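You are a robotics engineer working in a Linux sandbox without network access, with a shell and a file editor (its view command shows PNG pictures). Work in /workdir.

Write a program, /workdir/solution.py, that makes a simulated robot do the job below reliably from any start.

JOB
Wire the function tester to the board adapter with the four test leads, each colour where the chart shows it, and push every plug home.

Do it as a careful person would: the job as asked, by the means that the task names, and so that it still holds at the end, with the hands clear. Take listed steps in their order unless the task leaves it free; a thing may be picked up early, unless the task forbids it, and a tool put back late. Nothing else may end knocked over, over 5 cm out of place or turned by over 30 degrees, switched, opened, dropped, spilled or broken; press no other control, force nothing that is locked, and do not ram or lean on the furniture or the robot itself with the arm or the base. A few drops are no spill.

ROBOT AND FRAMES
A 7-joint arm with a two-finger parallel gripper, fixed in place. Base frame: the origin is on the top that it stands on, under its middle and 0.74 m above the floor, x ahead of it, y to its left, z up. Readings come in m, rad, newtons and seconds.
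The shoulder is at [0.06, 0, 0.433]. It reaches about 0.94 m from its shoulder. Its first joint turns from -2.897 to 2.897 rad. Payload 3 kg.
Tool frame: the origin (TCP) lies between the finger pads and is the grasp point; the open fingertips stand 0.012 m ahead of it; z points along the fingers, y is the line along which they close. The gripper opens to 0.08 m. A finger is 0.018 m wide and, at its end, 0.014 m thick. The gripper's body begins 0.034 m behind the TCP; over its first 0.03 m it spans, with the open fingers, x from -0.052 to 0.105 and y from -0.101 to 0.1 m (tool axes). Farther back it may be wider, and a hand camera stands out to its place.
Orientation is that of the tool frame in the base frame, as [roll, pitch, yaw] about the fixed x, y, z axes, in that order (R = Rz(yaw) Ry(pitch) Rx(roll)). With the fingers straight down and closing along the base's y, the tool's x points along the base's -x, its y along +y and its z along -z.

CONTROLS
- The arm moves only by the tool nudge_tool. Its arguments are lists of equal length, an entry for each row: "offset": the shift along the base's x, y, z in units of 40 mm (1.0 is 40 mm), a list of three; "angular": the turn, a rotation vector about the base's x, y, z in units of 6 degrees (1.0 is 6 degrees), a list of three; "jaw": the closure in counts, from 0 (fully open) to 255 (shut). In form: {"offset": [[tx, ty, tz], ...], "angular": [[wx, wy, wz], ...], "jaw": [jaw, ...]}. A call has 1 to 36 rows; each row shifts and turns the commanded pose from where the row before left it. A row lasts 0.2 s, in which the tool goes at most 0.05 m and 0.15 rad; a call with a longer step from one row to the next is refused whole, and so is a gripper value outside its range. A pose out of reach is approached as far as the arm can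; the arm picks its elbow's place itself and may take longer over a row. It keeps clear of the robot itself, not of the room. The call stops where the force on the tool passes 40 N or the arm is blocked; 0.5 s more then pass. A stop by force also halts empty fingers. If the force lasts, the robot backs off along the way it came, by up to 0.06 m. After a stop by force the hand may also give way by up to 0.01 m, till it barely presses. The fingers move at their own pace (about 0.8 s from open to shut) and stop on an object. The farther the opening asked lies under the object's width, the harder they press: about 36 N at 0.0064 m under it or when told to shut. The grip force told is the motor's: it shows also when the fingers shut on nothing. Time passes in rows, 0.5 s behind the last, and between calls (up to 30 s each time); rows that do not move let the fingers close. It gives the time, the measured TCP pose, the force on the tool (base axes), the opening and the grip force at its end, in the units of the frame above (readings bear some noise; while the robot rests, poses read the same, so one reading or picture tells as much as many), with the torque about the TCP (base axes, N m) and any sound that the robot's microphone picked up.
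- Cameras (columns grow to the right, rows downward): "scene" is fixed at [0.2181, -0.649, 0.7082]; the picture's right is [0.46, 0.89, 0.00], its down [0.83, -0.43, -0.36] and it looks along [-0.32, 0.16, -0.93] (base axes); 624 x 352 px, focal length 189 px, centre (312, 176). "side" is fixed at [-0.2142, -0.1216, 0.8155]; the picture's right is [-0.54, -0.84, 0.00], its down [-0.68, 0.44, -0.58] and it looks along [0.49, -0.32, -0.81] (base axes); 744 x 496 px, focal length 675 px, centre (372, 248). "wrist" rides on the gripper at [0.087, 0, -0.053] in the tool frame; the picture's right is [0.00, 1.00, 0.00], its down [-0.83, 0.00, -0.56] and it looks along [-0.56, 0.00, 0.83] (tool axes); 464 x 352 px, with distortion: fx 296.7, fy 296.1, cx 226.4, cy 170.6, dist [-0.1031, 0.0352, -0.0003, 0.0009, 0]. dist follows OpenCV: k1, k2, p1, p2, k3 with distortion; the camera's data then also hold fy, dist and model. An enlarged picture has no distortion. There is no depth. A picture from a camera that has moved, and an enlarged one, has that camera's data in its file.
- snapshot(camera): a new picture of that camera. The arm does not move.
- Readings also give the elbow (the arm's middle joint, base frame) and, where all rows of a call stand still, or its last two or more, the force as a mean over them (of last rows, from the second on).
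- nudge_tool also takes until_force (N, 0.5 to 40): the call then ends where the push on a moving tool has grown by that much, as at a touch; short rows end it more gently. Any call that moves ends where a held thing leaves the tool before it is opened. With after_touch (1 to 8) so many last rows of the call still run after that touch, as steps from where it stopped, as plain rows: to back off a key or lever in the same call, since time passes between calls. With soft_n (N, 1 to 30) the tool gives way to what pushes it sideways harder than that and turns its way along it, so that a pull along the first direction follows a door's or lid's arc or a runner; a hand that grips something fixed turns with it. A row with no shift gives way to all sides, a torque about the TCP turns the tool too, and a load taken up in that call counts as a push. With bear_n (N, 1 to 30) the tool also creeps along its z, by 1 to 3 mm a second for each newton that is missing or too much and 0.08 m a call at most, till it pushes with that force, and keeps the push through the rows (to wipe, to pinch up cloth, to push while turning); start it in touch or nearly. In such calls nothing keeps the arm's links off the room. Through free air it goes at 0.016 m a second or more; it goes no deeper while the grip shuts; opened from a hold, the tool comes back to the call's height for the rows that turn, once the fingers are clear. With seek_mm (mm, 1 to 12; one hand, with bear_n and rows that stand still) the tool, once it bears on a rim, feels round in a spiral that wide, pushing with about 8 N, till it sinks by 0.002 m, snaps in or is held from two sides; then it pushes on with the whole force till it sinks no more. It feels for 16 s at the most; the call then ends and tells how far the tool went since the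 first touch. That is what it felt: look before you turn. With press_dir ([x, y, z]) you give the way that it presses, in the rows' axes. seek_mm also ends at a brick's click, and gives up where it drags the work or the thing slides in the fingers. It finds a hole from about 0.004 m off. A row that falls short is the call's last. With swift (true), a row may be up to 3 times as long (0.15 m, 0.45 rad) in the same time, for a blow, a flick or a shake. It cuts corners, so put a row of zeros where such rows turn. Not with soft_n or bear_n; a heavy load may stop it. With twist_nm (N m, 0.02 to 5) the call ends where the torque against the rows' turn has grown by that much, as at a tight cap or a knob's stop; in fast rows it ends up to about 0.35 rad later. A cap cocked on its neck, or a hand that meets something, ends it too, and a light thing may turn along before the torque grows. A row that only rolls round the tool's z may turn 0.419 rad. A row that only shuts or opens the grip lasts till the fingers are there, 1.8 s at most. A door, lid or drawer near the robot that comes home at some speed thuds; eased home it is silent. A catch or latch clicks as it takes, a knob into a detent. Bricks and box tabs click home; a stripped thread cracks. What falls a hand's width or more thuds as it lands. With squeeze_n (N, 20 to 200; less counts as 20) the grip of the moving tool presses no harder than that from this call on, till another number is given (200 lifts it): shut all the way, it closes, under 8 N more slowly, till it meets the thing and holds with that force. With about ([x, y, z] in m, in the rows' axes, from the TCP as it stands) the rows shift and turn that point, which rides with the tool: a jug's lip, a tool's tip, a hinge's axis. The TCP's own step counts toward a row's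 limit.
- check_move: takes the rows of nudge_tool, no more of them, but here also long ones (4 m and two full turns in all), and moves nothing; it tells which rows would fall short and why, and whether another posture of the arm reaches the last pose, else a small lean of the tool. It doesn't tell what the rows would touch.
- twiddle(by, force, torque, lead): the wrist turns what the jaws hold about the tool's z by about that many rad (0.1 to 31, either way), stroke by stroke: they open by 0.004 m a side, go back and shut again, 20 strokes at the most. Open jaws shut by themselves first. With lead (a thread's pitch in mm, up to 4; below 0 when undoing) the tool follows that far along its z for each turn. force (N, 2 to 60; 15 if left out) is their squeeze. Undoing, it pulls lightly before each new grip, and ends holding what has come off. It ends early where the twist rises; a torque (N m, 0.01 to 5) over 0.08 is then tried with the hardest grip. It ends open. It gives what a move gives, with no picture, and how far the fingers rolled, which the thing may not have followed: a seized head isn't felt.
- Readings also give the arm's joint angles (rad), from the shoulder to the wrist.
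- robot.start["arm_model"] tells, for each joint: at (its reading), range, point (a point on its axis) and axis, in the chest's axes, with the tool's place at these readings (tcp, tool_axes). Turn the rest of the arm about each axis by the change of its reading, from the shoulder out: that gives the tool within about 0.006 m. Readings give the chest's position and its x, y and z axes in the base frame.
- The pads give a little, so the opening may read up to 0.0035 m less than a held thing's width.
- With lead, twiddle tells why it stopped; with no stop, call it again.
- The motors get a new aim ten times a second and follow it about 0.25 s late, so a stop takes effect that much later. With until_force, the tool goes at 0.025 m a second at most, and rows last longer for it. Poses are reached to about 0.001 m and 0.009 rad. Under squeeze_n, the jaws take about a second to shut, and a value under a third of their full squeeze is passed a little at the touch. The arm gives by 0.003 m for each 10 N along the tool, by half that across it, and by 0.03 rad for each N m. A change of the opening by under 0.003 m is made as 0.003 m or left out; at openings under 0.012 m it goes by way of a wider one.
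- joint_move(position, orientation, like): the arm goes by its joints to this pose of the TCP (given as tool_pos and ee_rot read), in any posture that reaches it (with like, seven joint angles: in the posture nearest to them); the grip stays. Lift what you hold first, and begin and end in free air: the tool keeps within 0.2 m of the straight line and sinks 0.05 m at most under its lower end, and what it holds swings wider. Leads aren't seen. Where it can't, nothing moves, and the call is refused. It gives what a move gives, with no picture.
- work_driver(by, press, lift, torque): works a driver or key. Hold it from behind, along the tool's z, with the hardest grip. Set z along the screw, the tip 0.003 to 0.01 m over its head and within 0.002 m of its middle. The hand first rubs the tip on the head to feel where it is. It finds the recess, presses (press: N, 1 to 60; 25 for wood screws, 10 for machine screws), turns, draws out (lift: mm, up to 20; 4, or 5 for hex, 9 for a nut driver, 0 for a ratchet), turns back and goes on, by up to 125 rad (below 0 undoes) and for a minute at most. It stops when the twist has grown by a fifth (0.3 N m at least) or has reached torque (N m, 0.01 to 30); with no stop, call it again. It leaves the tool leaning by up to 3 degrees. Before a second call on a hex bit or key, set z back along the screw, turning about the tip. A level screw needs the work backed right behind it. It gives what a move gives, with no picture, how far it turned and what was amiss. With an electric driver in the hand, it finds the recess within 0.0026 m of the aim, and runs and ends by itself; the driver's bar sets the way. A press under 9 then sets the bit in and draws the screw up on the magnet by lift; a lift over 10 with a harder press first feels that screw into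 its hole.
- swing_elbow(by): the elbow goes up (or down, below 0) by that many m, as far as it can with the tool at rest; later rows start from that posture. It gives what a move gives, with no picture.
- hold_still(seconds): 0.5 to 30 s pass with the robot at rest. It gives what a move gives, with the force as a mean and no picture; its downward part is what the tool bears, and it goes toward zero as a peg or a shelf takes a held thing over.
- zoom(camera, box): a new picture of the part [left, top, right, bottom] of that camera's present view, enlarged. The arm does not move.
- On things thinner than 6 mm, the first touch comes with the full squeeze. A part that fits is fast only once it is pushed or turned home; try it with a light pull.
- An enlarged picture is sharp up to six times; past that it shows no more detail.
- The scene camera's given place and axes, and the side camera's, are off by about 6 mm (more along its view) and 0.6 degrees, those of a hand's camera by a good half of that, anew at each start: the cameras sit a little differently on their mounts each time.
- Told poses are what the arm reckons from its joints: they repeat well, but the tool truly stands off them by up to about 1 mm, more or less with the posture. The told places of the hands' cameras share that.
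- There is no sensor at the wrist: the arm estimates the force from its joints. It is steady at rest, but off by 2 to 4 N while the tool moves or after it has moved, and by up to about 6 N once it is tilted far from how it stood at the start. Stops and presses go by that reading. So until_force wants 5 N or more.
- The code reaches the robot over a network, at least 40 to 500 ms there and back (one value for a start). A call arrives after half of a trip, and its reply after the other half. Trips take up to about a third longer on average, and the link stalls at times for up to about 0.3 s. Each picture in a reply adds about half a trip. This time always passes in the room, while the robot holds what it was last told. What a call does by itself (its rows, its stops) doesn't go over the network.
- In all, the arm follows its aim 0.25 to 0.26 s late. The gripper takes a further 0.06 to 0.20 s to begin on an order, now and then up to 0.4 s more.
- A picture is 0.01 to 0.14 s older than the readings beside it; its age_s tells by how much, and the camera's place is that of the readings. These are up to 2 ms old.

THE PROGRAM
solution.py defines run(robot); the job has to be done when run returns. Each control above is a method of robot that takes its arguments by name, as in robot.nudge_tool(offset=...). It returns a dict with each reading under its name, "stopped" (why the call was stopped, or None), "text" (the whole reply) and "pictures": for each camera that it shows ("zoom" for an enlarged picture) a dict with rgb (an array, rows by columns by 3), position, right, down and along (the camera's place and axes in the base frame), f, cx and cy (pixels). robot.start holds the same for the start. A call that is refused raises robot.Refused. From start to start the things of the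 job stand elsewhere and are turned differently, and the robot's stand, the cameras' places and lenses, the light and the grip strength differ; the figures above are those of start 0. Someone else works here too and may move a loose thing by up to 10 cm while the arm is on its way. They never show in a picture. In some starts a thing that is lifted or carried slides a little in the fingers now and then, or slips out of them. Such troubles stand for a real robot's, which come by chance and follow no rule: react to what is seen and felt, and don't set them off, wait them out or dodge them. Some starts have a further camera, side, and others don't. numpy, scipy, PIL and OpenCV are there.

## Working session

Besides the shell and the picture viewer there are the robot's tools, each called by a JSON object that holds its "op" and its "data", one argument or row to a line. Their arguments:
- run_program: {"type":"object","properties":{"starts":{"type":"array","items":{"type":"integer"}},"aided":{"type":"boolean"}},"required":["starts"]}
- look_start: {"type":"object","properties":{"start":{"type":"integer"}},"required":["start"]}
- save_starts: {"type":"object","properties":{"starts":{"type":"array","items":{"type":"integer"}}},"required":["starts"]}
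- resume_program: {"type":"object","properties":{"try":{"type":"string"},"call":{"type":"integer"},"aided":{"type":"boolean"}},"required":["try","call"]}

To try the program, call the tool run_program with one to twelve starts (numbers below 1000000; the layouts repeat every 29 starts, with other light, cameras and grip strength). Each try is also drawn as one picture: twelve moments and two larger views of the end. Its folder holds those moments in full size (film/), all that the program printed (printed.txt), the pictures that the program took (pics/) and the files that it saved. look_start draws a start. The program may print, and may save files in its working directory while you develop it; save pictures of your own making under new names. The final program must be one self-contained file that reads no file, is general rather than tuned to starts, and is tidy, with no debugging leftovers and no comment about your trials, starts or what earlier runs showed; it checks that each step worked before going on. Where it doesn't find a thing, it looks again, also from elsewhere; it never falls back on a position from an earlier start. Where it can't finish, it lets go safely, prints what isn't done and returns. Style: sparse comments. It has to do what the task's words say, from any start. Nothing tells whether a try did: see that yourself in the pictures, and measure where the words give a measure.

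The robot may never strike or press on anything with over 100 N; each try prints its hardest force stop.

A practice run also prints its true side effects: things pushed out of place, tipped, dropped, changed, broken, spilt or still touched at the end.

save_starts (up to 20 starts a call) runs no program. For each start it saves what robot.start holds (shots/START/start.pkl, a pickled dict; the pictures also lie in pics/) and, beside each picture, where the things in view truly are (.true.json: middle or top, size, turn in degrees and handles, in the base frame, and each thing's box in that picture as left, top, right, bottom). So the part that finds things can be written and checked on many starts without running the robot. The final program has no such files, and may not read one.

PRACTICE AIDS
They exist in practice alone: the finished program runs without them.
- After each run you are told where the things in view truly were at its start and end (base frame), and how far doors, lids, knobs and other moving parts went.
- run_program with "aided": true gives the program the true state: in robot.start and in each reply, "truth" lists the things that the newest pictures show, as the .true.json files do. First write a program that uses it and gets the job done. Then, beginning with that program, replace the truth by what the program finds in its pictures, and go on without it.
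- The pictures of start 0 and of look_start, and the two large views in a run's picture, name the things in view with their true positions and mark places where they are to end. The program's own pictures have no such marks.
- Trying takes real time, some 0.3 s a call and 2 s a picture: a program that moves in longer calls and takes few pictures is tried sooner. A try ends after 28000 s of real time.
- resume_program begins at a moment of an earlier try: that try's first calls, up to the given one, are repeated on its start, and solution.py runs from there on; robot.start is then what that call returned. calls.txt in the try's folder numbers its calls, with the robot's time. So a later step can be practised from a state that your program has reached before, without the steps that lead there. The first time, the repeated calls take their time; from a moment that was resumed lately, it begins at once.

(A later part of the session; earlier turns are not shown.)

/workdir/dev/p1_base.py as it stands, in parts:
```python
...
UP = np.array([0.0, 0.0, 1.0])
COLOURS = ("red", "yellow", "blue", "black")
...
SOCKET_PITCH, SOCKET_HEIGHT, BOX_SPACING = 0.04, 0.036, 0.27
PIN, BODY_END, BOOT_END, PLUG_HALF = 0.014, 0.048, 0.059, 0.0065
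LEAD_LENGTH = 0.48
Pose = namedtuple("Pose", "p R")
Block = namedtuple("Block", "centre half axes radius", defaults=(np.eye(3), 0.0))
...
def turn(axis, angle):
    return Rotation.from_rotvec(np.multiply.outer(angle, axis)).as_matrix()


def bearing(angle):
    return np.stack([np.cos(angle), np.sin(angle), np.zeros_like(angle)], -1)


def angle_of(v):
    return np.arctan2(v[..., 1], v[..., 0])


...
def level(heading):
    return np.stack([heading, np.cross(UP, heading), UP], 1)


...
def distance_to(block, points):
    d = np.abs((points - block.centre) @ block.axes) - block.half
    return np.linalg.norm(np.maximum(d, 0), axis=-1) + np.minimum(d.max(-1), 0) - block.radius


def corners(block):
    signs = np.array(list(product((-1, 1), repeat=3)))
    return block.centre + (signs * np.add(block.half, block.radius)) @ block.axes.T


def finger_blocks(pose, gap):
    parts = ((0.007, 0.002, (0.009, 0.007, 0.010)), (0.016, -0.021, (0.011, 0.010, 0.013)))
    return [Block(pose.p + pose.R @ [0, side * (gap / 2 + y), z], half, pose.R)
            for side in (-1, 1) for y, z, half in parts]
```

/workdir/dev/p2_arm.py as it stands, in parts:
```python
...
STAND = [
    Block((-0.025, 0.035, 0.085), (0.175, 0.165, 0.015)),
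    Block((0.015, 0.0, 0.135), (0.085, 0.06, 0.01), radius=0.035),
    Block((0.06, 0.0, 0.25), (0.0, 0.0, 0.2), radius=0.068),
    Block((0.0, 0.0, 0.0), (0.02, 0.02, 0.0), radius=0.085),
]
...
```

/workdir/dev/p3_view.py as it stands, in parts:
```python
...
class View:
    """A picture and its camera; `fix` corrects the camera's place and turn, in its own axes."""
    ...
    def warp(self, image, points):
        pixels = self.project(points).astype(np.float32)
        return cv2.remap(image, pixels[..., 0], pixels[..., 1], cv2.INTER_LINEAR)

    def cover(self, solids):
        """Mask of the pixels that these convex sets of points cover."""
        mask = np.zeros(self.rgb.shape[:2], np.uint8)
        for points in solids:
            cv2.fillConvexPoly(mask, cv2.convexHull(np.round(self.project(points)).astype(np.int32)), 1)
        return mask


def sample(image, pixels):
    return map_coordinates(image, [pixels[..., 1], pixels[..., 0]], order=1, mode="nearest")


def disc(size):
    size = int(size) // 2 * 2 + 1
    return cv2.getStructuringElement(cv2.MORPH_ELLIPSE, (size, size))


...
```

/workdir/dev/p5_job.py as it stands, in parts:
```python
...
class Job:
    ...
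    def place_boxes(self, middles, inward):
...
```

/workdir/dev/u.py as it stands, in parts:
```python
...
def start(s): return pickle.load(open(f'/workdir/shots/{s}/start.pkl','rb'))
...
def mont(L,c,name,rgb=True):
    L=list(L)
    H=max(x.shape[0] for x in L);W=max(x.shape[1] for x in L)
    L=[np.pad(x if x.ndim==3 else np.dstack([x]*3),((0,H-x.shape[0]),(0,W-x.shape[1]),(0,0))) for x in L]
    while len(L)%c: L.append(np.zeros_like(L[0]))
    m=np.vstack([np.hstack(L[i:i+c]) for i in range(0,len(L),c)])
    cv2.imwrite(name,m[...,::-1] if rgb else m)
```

View /workdir/v/m.png

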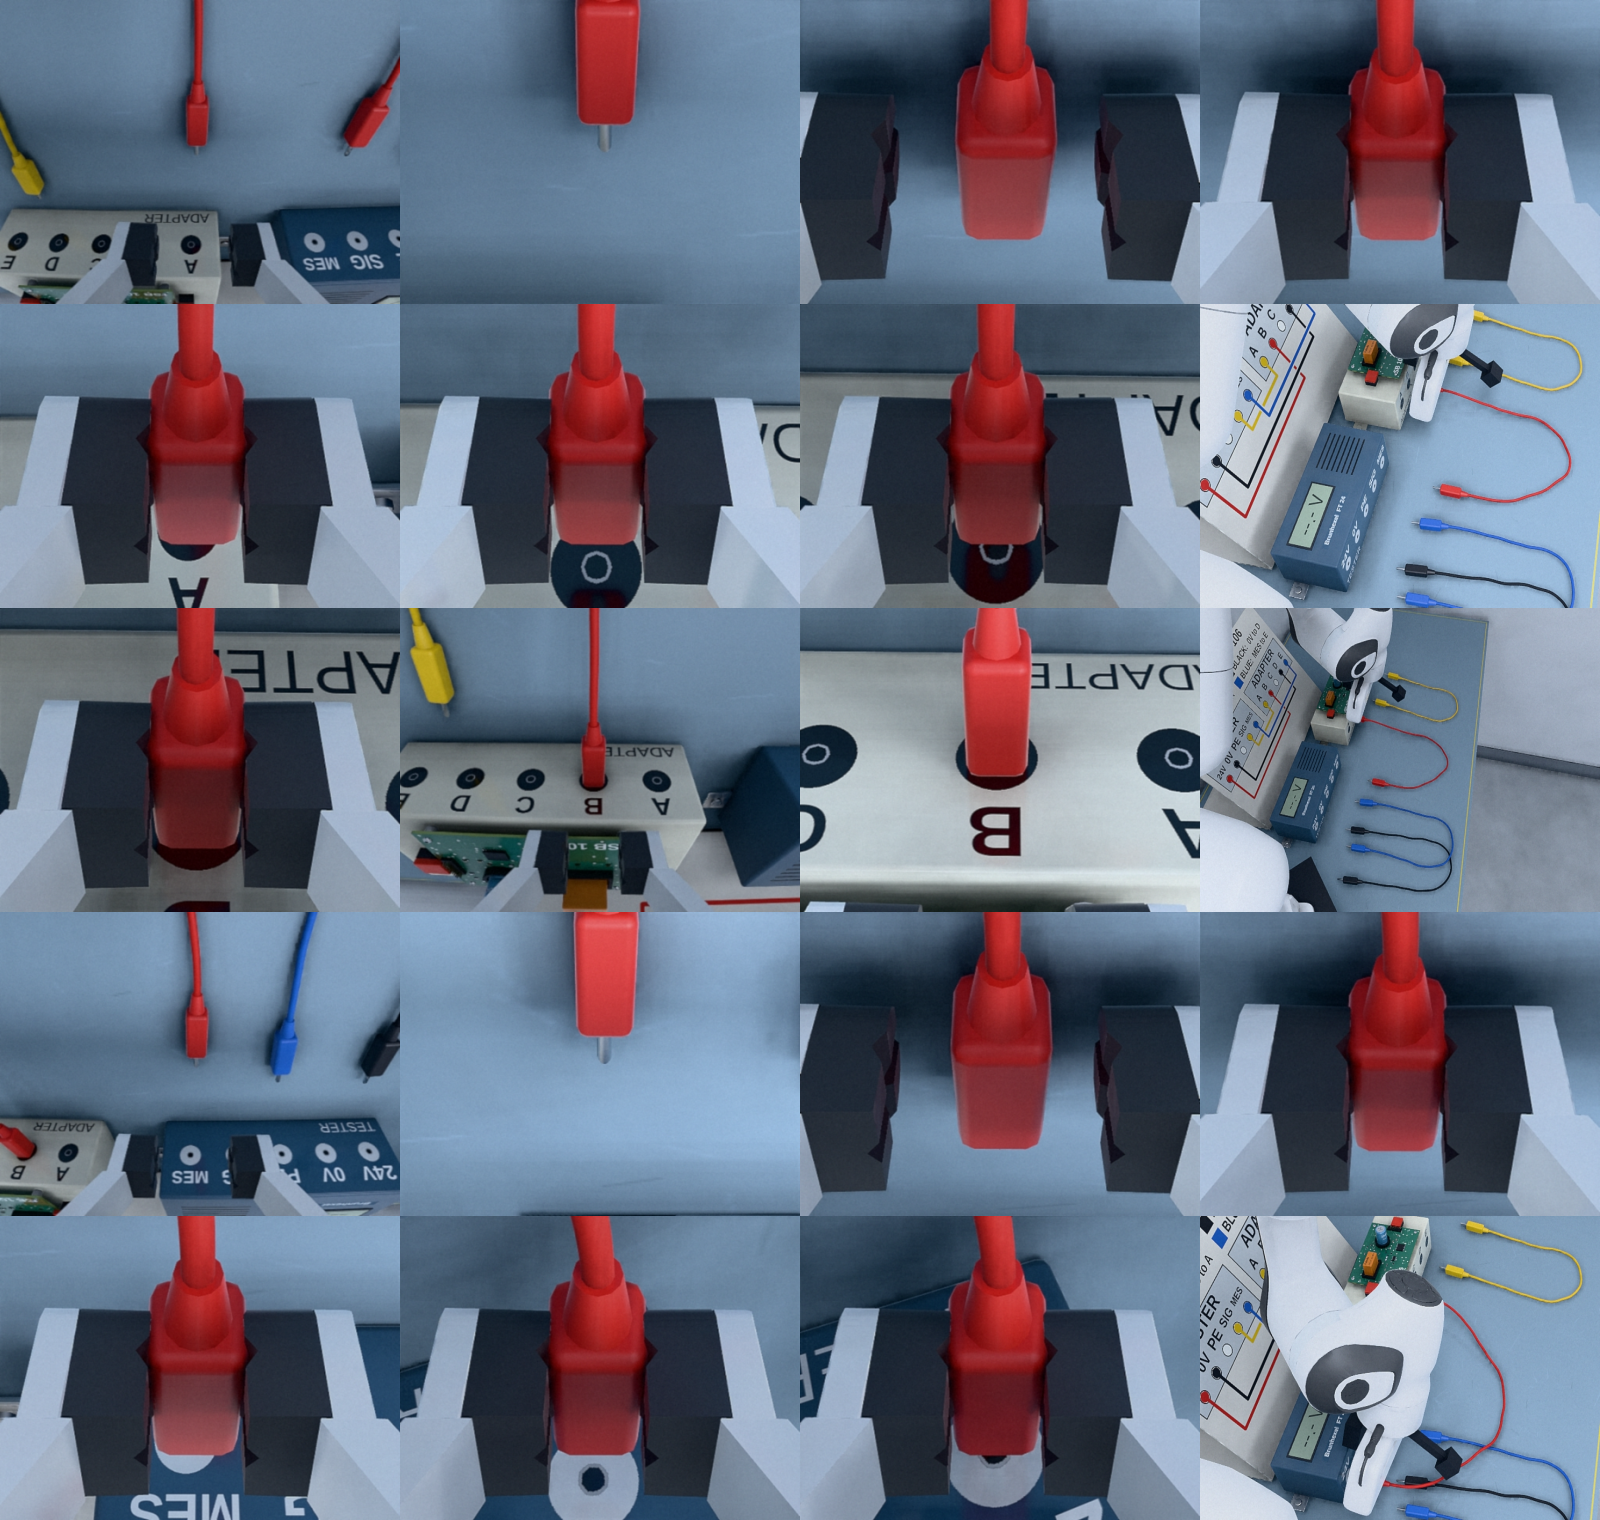

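```bash
cd /workdir && cat > dev/p4_leads.py <<'EOF'
def colour_evidence(rgb, window):
    """How much each pixel, set against its surroundings, looks like each lead colour (0 to 1)."""
    ground = cv2.medianBlur(np.ascontiguousarray(rgb), min(int(window) // 2 * 2 + 1, 255))
    r, g, b = cv2.split(np.log((rgb + np.float32(8)) / (ground + np.float32(8))))
    red, yellow, blue = (r - np.maximum(g, b)) / 1.0, (np.minimum(r, g) - b) / 1.0, (b - (r + g) / 2) / 0.75
    black = -np.max([r, g, b], 0) / 0.9 - np.maximum(0, np.max([red, yellow, blue], 0) - 0.3)
    return np.clip(np.dstack([red, yellow, blue, black]), 0, 1)


def plane_points(corner, right, down, width, height):
    """A grid of millimetres."""
    rows, columns = np.mgrid[:height, :width, ][..., None] / 1000
    return corner + columns * right + rows * down


def read_chart(view, centre, along, upward):
    """The colour of each used socket, from the chart's row of dots, or None."""
    image = view.warp(view.rgb, plane_points(centre - 0.28 * along + 0.16 * upward, along, -upward, 560, 320))
    dots, colours = [], []
    for colour, layer in zip(COLOURS, cv2.split(colour_evidence(image, 51))):
        blobs = cv2.morphologyEx((layer > 0.5).astype(np.uint8), cv2.MORPH_OPEN, disc(9))
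        _, _, stats, centres = cv2.connectedComponentsWithStats(blobs)
        for area, spot in zip(stats[1:, cv2.CC_STAT_AREA], centres[1:]):
            if area < 500:
                dots.append(spot)
                colours.append(colour)
    grey, slots = cv2.GaussianBlur(image.mean(2), (0, 0), 2), np.r_[0:5, 5.73:10]
    best, wiring = 0, None
    for (a, b), first, last in product(product(dots, repeat=2), (0, 1), (8, 9)):
        pitch = (b - a) / (slots[last] - slots[first])
        if not (22 < pitch[0] < 55 and abs(pitch[1]) < 0.3 * pitch[0]):
            continue
        spots = a + np.outer(slots - slots[first], pitch)
        apart = np.linalg.norm(spots[:, None] - dots, axis=2)
        used = apart.min(1) < 0.22 * pitch[0]
        found = {int(k): colours[apart[k].argmin()] for k in np.flatnonzero(used)}
        if sorted((colour, k // 5) for k, colour in found.items()) == sorted(product(COLOURS, (0, 1))):
            whiteness = sample(grey, spots[~used]).min()
            if whiteness > best:
                best, wiring = whiteness, found
    return wiring


def patch(xs, ys):
    return np.array([(x, y, 0) for x in xs for y in ys]) / 1000


# Points of a plug seen from above, and how far each speaks for or against it.
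OUTLINE = [(patch(range(-46, -15, 3), (-4, 0, 4)), 1.0), (patch(range(-66, -49, 2), (0,)), 0.5),
           (patch(range(-10, -1, 2), (-4, 4)), -0.5), (patch(range(-60, -52, 2), (-7, 7)), -0.25),
           (patch(range(-46, -15, 5), (-11, 11)), -0.35)]


class Bench:
    """A map of the lead colours before the boxes."""

    def __init__(self, origin, inward):
        along = np.cross(inward, UP)
        self.corner, self.axes = origin - 0.65 * along + PLUG_HALF * UP, np.stack([along, -inward], 1)
        self.points = plane_points(self.corner, along, -inward, 1300, 480)
        self.layers, self.range = np.zeros((480, 1300, 4), np.float32), np.full((480, 1300), np.inf)

    def add(self, view, screens):
        hidden = cv2.dilate(view.cover(corners(block) for block in screens), disc(7))
        distance = np.linalg.norm(self.points - view.eye, axis=2)
        nearer = (view.warp(255 - 255 * hidden, self.points) == 255) & (distance < self.range)
        evidence = view.warp(colour_evidence(view.rgb, 0.06 * view.f / view.eye[2]), self.points)
        self.layers[nearer], self.range[nearer] = evidence[nearer], distance[nearer]
        self.anything = self.layers.max(2)
        self.thick = cv2.morphologyEx(self.anything, cv2.MORPH_OPEN, disc(9))

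    def layer(self, colour):
        return self.layers[..., COLOURS.index(colour)]

    def at(self, layer, points):
        return sample(layer, (points - self.corner) @ self.axes * 1000)

    def under(self, layer, pose, points):
        """The layer's values at points given in the frame of one or many poses."""
        return self.at(layer, pose.p[..., None, :] + points @ np.swapaxes(pose.R, -1, -2))

    def plugs(self, colour):
        layer = np.ascontiguousarray(self.layer(colour))
        core = cv2.erode(cv2.GaussianBlur(layer, (0, 0), 1), disc(5)) > 0.55
        spots = self.points[::2, ::2][core[::2, ::2]][:4000]
        headings = bearing(np.radians(np.arange(0, 360, 5)))
        poses = Pose(spots[:, None] + BODY_MIDDLE * headings, level(headings))
        score = sum(weight * self.under(layer, poses, points).mean(-1) for points, weight in OUTLINE)
        found = []
        while len(found) < 2 and score.size and score.max() > 0.8:
            i, k = np.unravel_index(score.argmax(), score.shape)
            found.append(Pose(poses.p[i, k], poses.R[k]))
            self.dbg.append((colour, score.max()))
            score[distance_to(plug_block(found[-1]), spots) < 0.003] = 0
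        return found

    def cable(self, colour, plug):
        """Points a centimetre apart along the cable, from the plug's boot on."""
        path, angle = [plug.p - BOOT_END * plug.R[:, 0]], angle_of(-plug.R[:, 0])
        bends, ahead = np.linspace(-0.6, 0.6, 25), np.arange(0.004, 0.021, 0.002)[:, None]
        while len(path) < LEAD_LENGTH / 0.01:
            rays = path[-1] + bearing(angle + bends)[:, None] * ahead
            support = self.at(self.layer(colour), rays).mean(1) - 0.15 * np.abs(bends)
            if support.max() < 0.2:
                break
            angle += bends[support.argmax()]
            path.append(path[-1] + 0.01 * bearing(angle))
        return np.array(path)


EOF
python - <<'EOF'
import re
s=open('/workdir/dev/p1_base.py').read()
s=s.replace('''PIN, BODY_END, BOOT_END, PLUG_HALF = 0.014, 0.048, 0.059, 0.0065''','''PIN, BODY_MIDDLE, BODY_END, BOOT_END, PLUG_HALF = 0.014, 0.031, 0.048, 0.059, 0.0065''')
s=s.replace('''    return np.stack([heading, np.cross(UP, heading), UP], 1)''','''    return np.stack(np.broadcast_arrays(heading, np.cross(UP, heading), UP), -1)''')
s=s.replace('''def finger_blocks(''','''def plug_block(plug):
    return Block(plug.p - 0.036 * plug.R[:, 0], (0.023, PLUG_HALF, PLUG_HALF), plug.R)


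def finger_blocks(''')
open('/workdir/dev/p1_base.py','w').write(s)
EOF
cat > dev/t2.py <<'EOF'
import sys,pickle,time,json;sys.path.insert(0,'/workdir/dev')
from u import mont,start
for f in('p1_base','p2_arm','p3_view','p4_leads','p5_job'): exec(open(f'/workdir/dev/{f}.py').read())
np.set_printoptions(precision=3,suppress=True,linewidth=200)
L=[]
for r in sys.argv[1:]:
    d=pickle.load(open(f'/workdir/runs/{r}/log.pkl','rb'));s=int(r.split('start')[1])
    class R: start=start(s%29)
    j=Job(R);j.fix=d['fix'];j.place_boxes([d['sockets'][2],d['sockets'][7]],d['inward'])
    log=d['log'][d['n0']:]
    t=time.time()
    print(r,read_chart(View(log[0][0],j.fix),j.origin+.216*j.inward+.13*UP,j.along,turn(j.along,-.33)@UP),time.time()-t)
    b=Bench(j.origin,j.inward);b.dbg=[]
    for p,tp,tR in log[1:]:
        b.add(View(p,j.fix),[*STAND,*j.boxes,*finger_blocks(Pose(tp,tR),.08)])
    im=(255*(1-b.layers@np.array([[0,1,1],[0,.2,1],[1,.7,0],[1,1,1]]))).clip(0,255).astype(np.uint8)
    im[~np.isfinite(b.range)]=(200,255,200)
    px=lambda P:np.round((P-b.corner)@b.axes*1000).astype(np.int32)
    for c in COLOURS:
        for pl in b.plugs(c):
            cv2.polylines(im,[px(pl.p+np.array([[0,0,0],[-.014,.009,0],[-.048,.009,0],[-.048,-.009,0],[-.014,-.009,0]])@pl.R.T)],True,(0,160,0),1)
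            cb=b.cable(c,pl)
            for q in px(cb): cv2.circle(im,tuple(map(int,q)),1,(0,255,255),-1)
            print(c,len(cb),end='; ')
    print([round(float(x[1]),2) for x in b.dbg],time.time()-t)
    L.append(im)
mont(L,1,'/workdir/v/m.png')
EOF
python dev/t2.py 009_start0 009_start6 009_start17
```

```text
009_start0 {0: 'red', 1: 'black', 3: 'yellow', 4: 'blue', 5: 'yellow', 6: 'red', 8: 'black', 9: 'blue'} 0.056404829025268555
red 21; red 21; yellow 48; yellow 48; blue 48; blue 48; black 48; black 48; [1.48, 1.46, 1.46, 1.44, 1.32, 1.24, 1.24, 1.15] 0.6518194675445557
009_start6 {0: 'red', 1: 'black', 3: 'yellow', 4: 'blue', 5: 'yellow', 6: 'red', 8: 'black', 9: 'blue'} 0.03219938278198242
red 15; red 20; yellow 11; yellow 16; blue 48; blue 48; black 48; black 48; [1.45, 1.45, 1.35, 1.33, 1.27, 1.19, 1.2, 0.97] 0.5263822078704834
009_start17 {0: 'red', 1: 'black', 3: 'yellow', 4: 'blue', 5: 'yellow', 6: 'red', 8: 'black', 9: 'blue'} 0.029713153839111328
red 48; red 48; yellow 17; yellow 14; blue 48; blue 48; black 48; black 48; [1.49, 1.4, 1.49, 1.48, 1.43, 1.37, 1.29, 1.09] 0.5748152732849121
```

View /workdir/v/m.png

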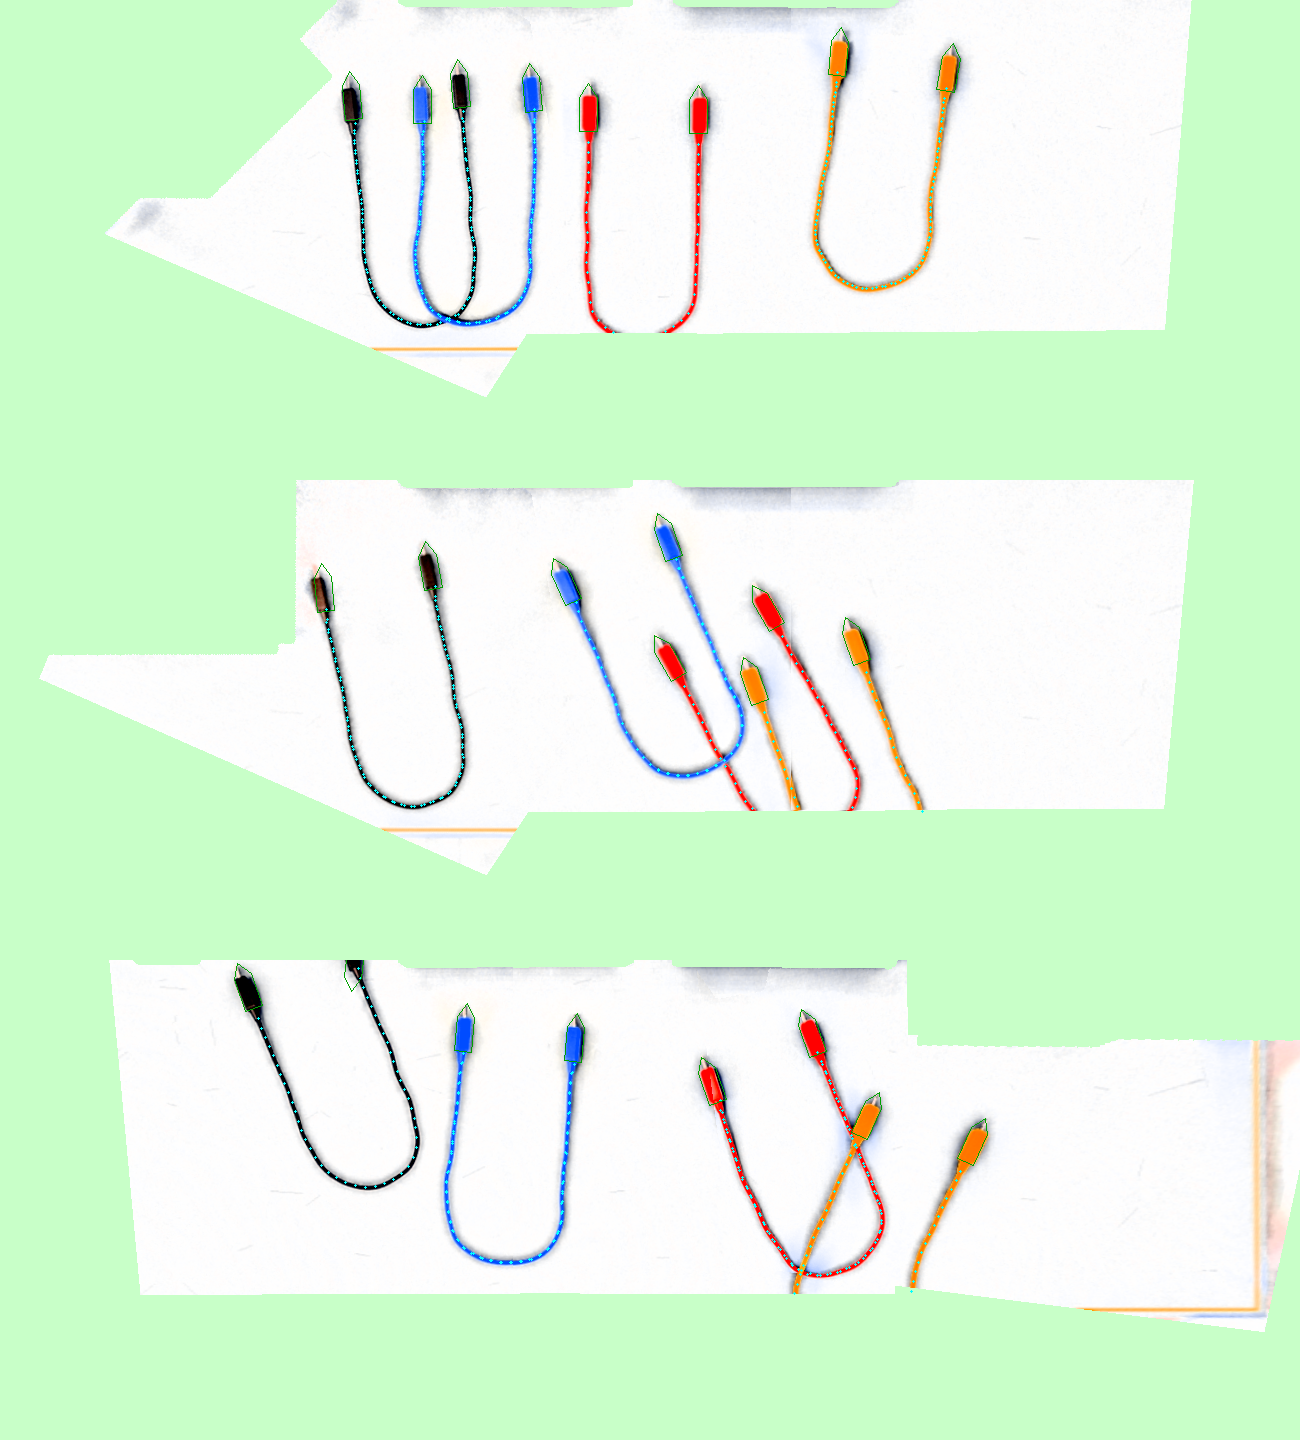

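```bash
cd /workdir && cat > dev/lay.py <<'EOF'
import json,glob,numpy as np
def layout(s):
    T={}
    for f in glob.glob(f'/workdir/shots/{s}/pics/*.true.json'):
        d=json.load(open(f))
        things=d if isinstance(d,list) else d.get('things',d)
        for t in things:
            T[(t['name'],tuple(t.get('centre',t.get('top',[0]))))]=t
    return list(T.values())
if __name__=='__main__':
    np.set_printoptions(precision=3,suppress=True,linewidth=200)
    print([(t['name'],t.get('centre'),t.get('yaw')) for t in layout(17) if 'plug' not in t['name']])
EOF
python dev/lay.py
```

```text
[('red test lead', [0.284, -0.237, 0.003], None), ('black test lead', [0.195, -0.7, 0.003], None), ('yellow test lead', [0.356, -0.184, 0.004], None), ('blue test lead', [0.272, -0.544, 0.003], None), ('wiring chart', [-0.162, -0.379, 0.133], 90.0)]
```

```bash
cd /workdir && cat > /tmp/a.py <<'EOF'
import sys;sys.path.insert(0,'/workdir/dev')
from lay import *
import cv2
np.set_printoptions(precision=2,suppress=True,linewidth=200)
def frame(s):
    ang=90 if s in(2,6) else 180 if s in(8,9,14,16,17,23,26,27) else 45
    n=np.array([np.cos(np.radians(ang)),np.sin(np.radians(ang)),0]);u=np.cross(n,[0,0,1])
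    o=(-.4*u-.055*n) if ang==180 else .5*u+.045*n
    return o,u,n,ang
if __name__=='__main__':
  ims={45:None,90:None,180:None}
  col=dict(red=(0,0,255),yellow=(0,190,230),blue=(255,80,0),black=(0,0,0))
  for k in ims: 
    ims[k]=np.full((520,1300,3),255,np.uint8);cv2.rectangle(ims[k],(650-250,100),(650+245,0),(100,100,100),2)
  cnt=[]
  for s in range(29):
    o,u,n,ang=frame(s);P=[t for t in layout(s) if 'plug' in t['name']];cnt.append(len(P))
    px=lambda p:(int(650+1000*(p-o)@u),int(100-1000*(p-o)@n))
    for t in P:
        c=np.array(t['centre']);a=np.radians(t['yaw']+90);h=np.array([np.cos(a),np.sin(a),0])
        if h@n<0:h=-h
        cv2.arrowedLine(ims[ang],px(c-.03*h),px(c+.03*h),col[t['name'].split()[0]],2)
        cv2.putText(ims[ang],str(s),px(c-.045*h),0,.4,(0,0,0))
    cv2.polylines(ims[ang],[np.array([px(np.array([x,y,0])) for x,y in((-.2,-.13),(.15,-.13),(.15,.2),(-.2,.2))])],True,(0,150,0),2)
  print(cnt)
  cv2.imwrite('/workdir/v/m.png',np.vstack([ims[45][:420],ims[90][:420],ims[180][:420]]))
EOF
cp /tmp/a.py dev/frames.py; python dev/frames.py
```

```text
[8, 8, 8, 8, 8, 8, 8, 8, 8, 8, 8, 8, 8, 8, 8, 8, 8, 8, 8, 8, 8, 8, 8, 8, 8, 8, 8, 8, 8]
```

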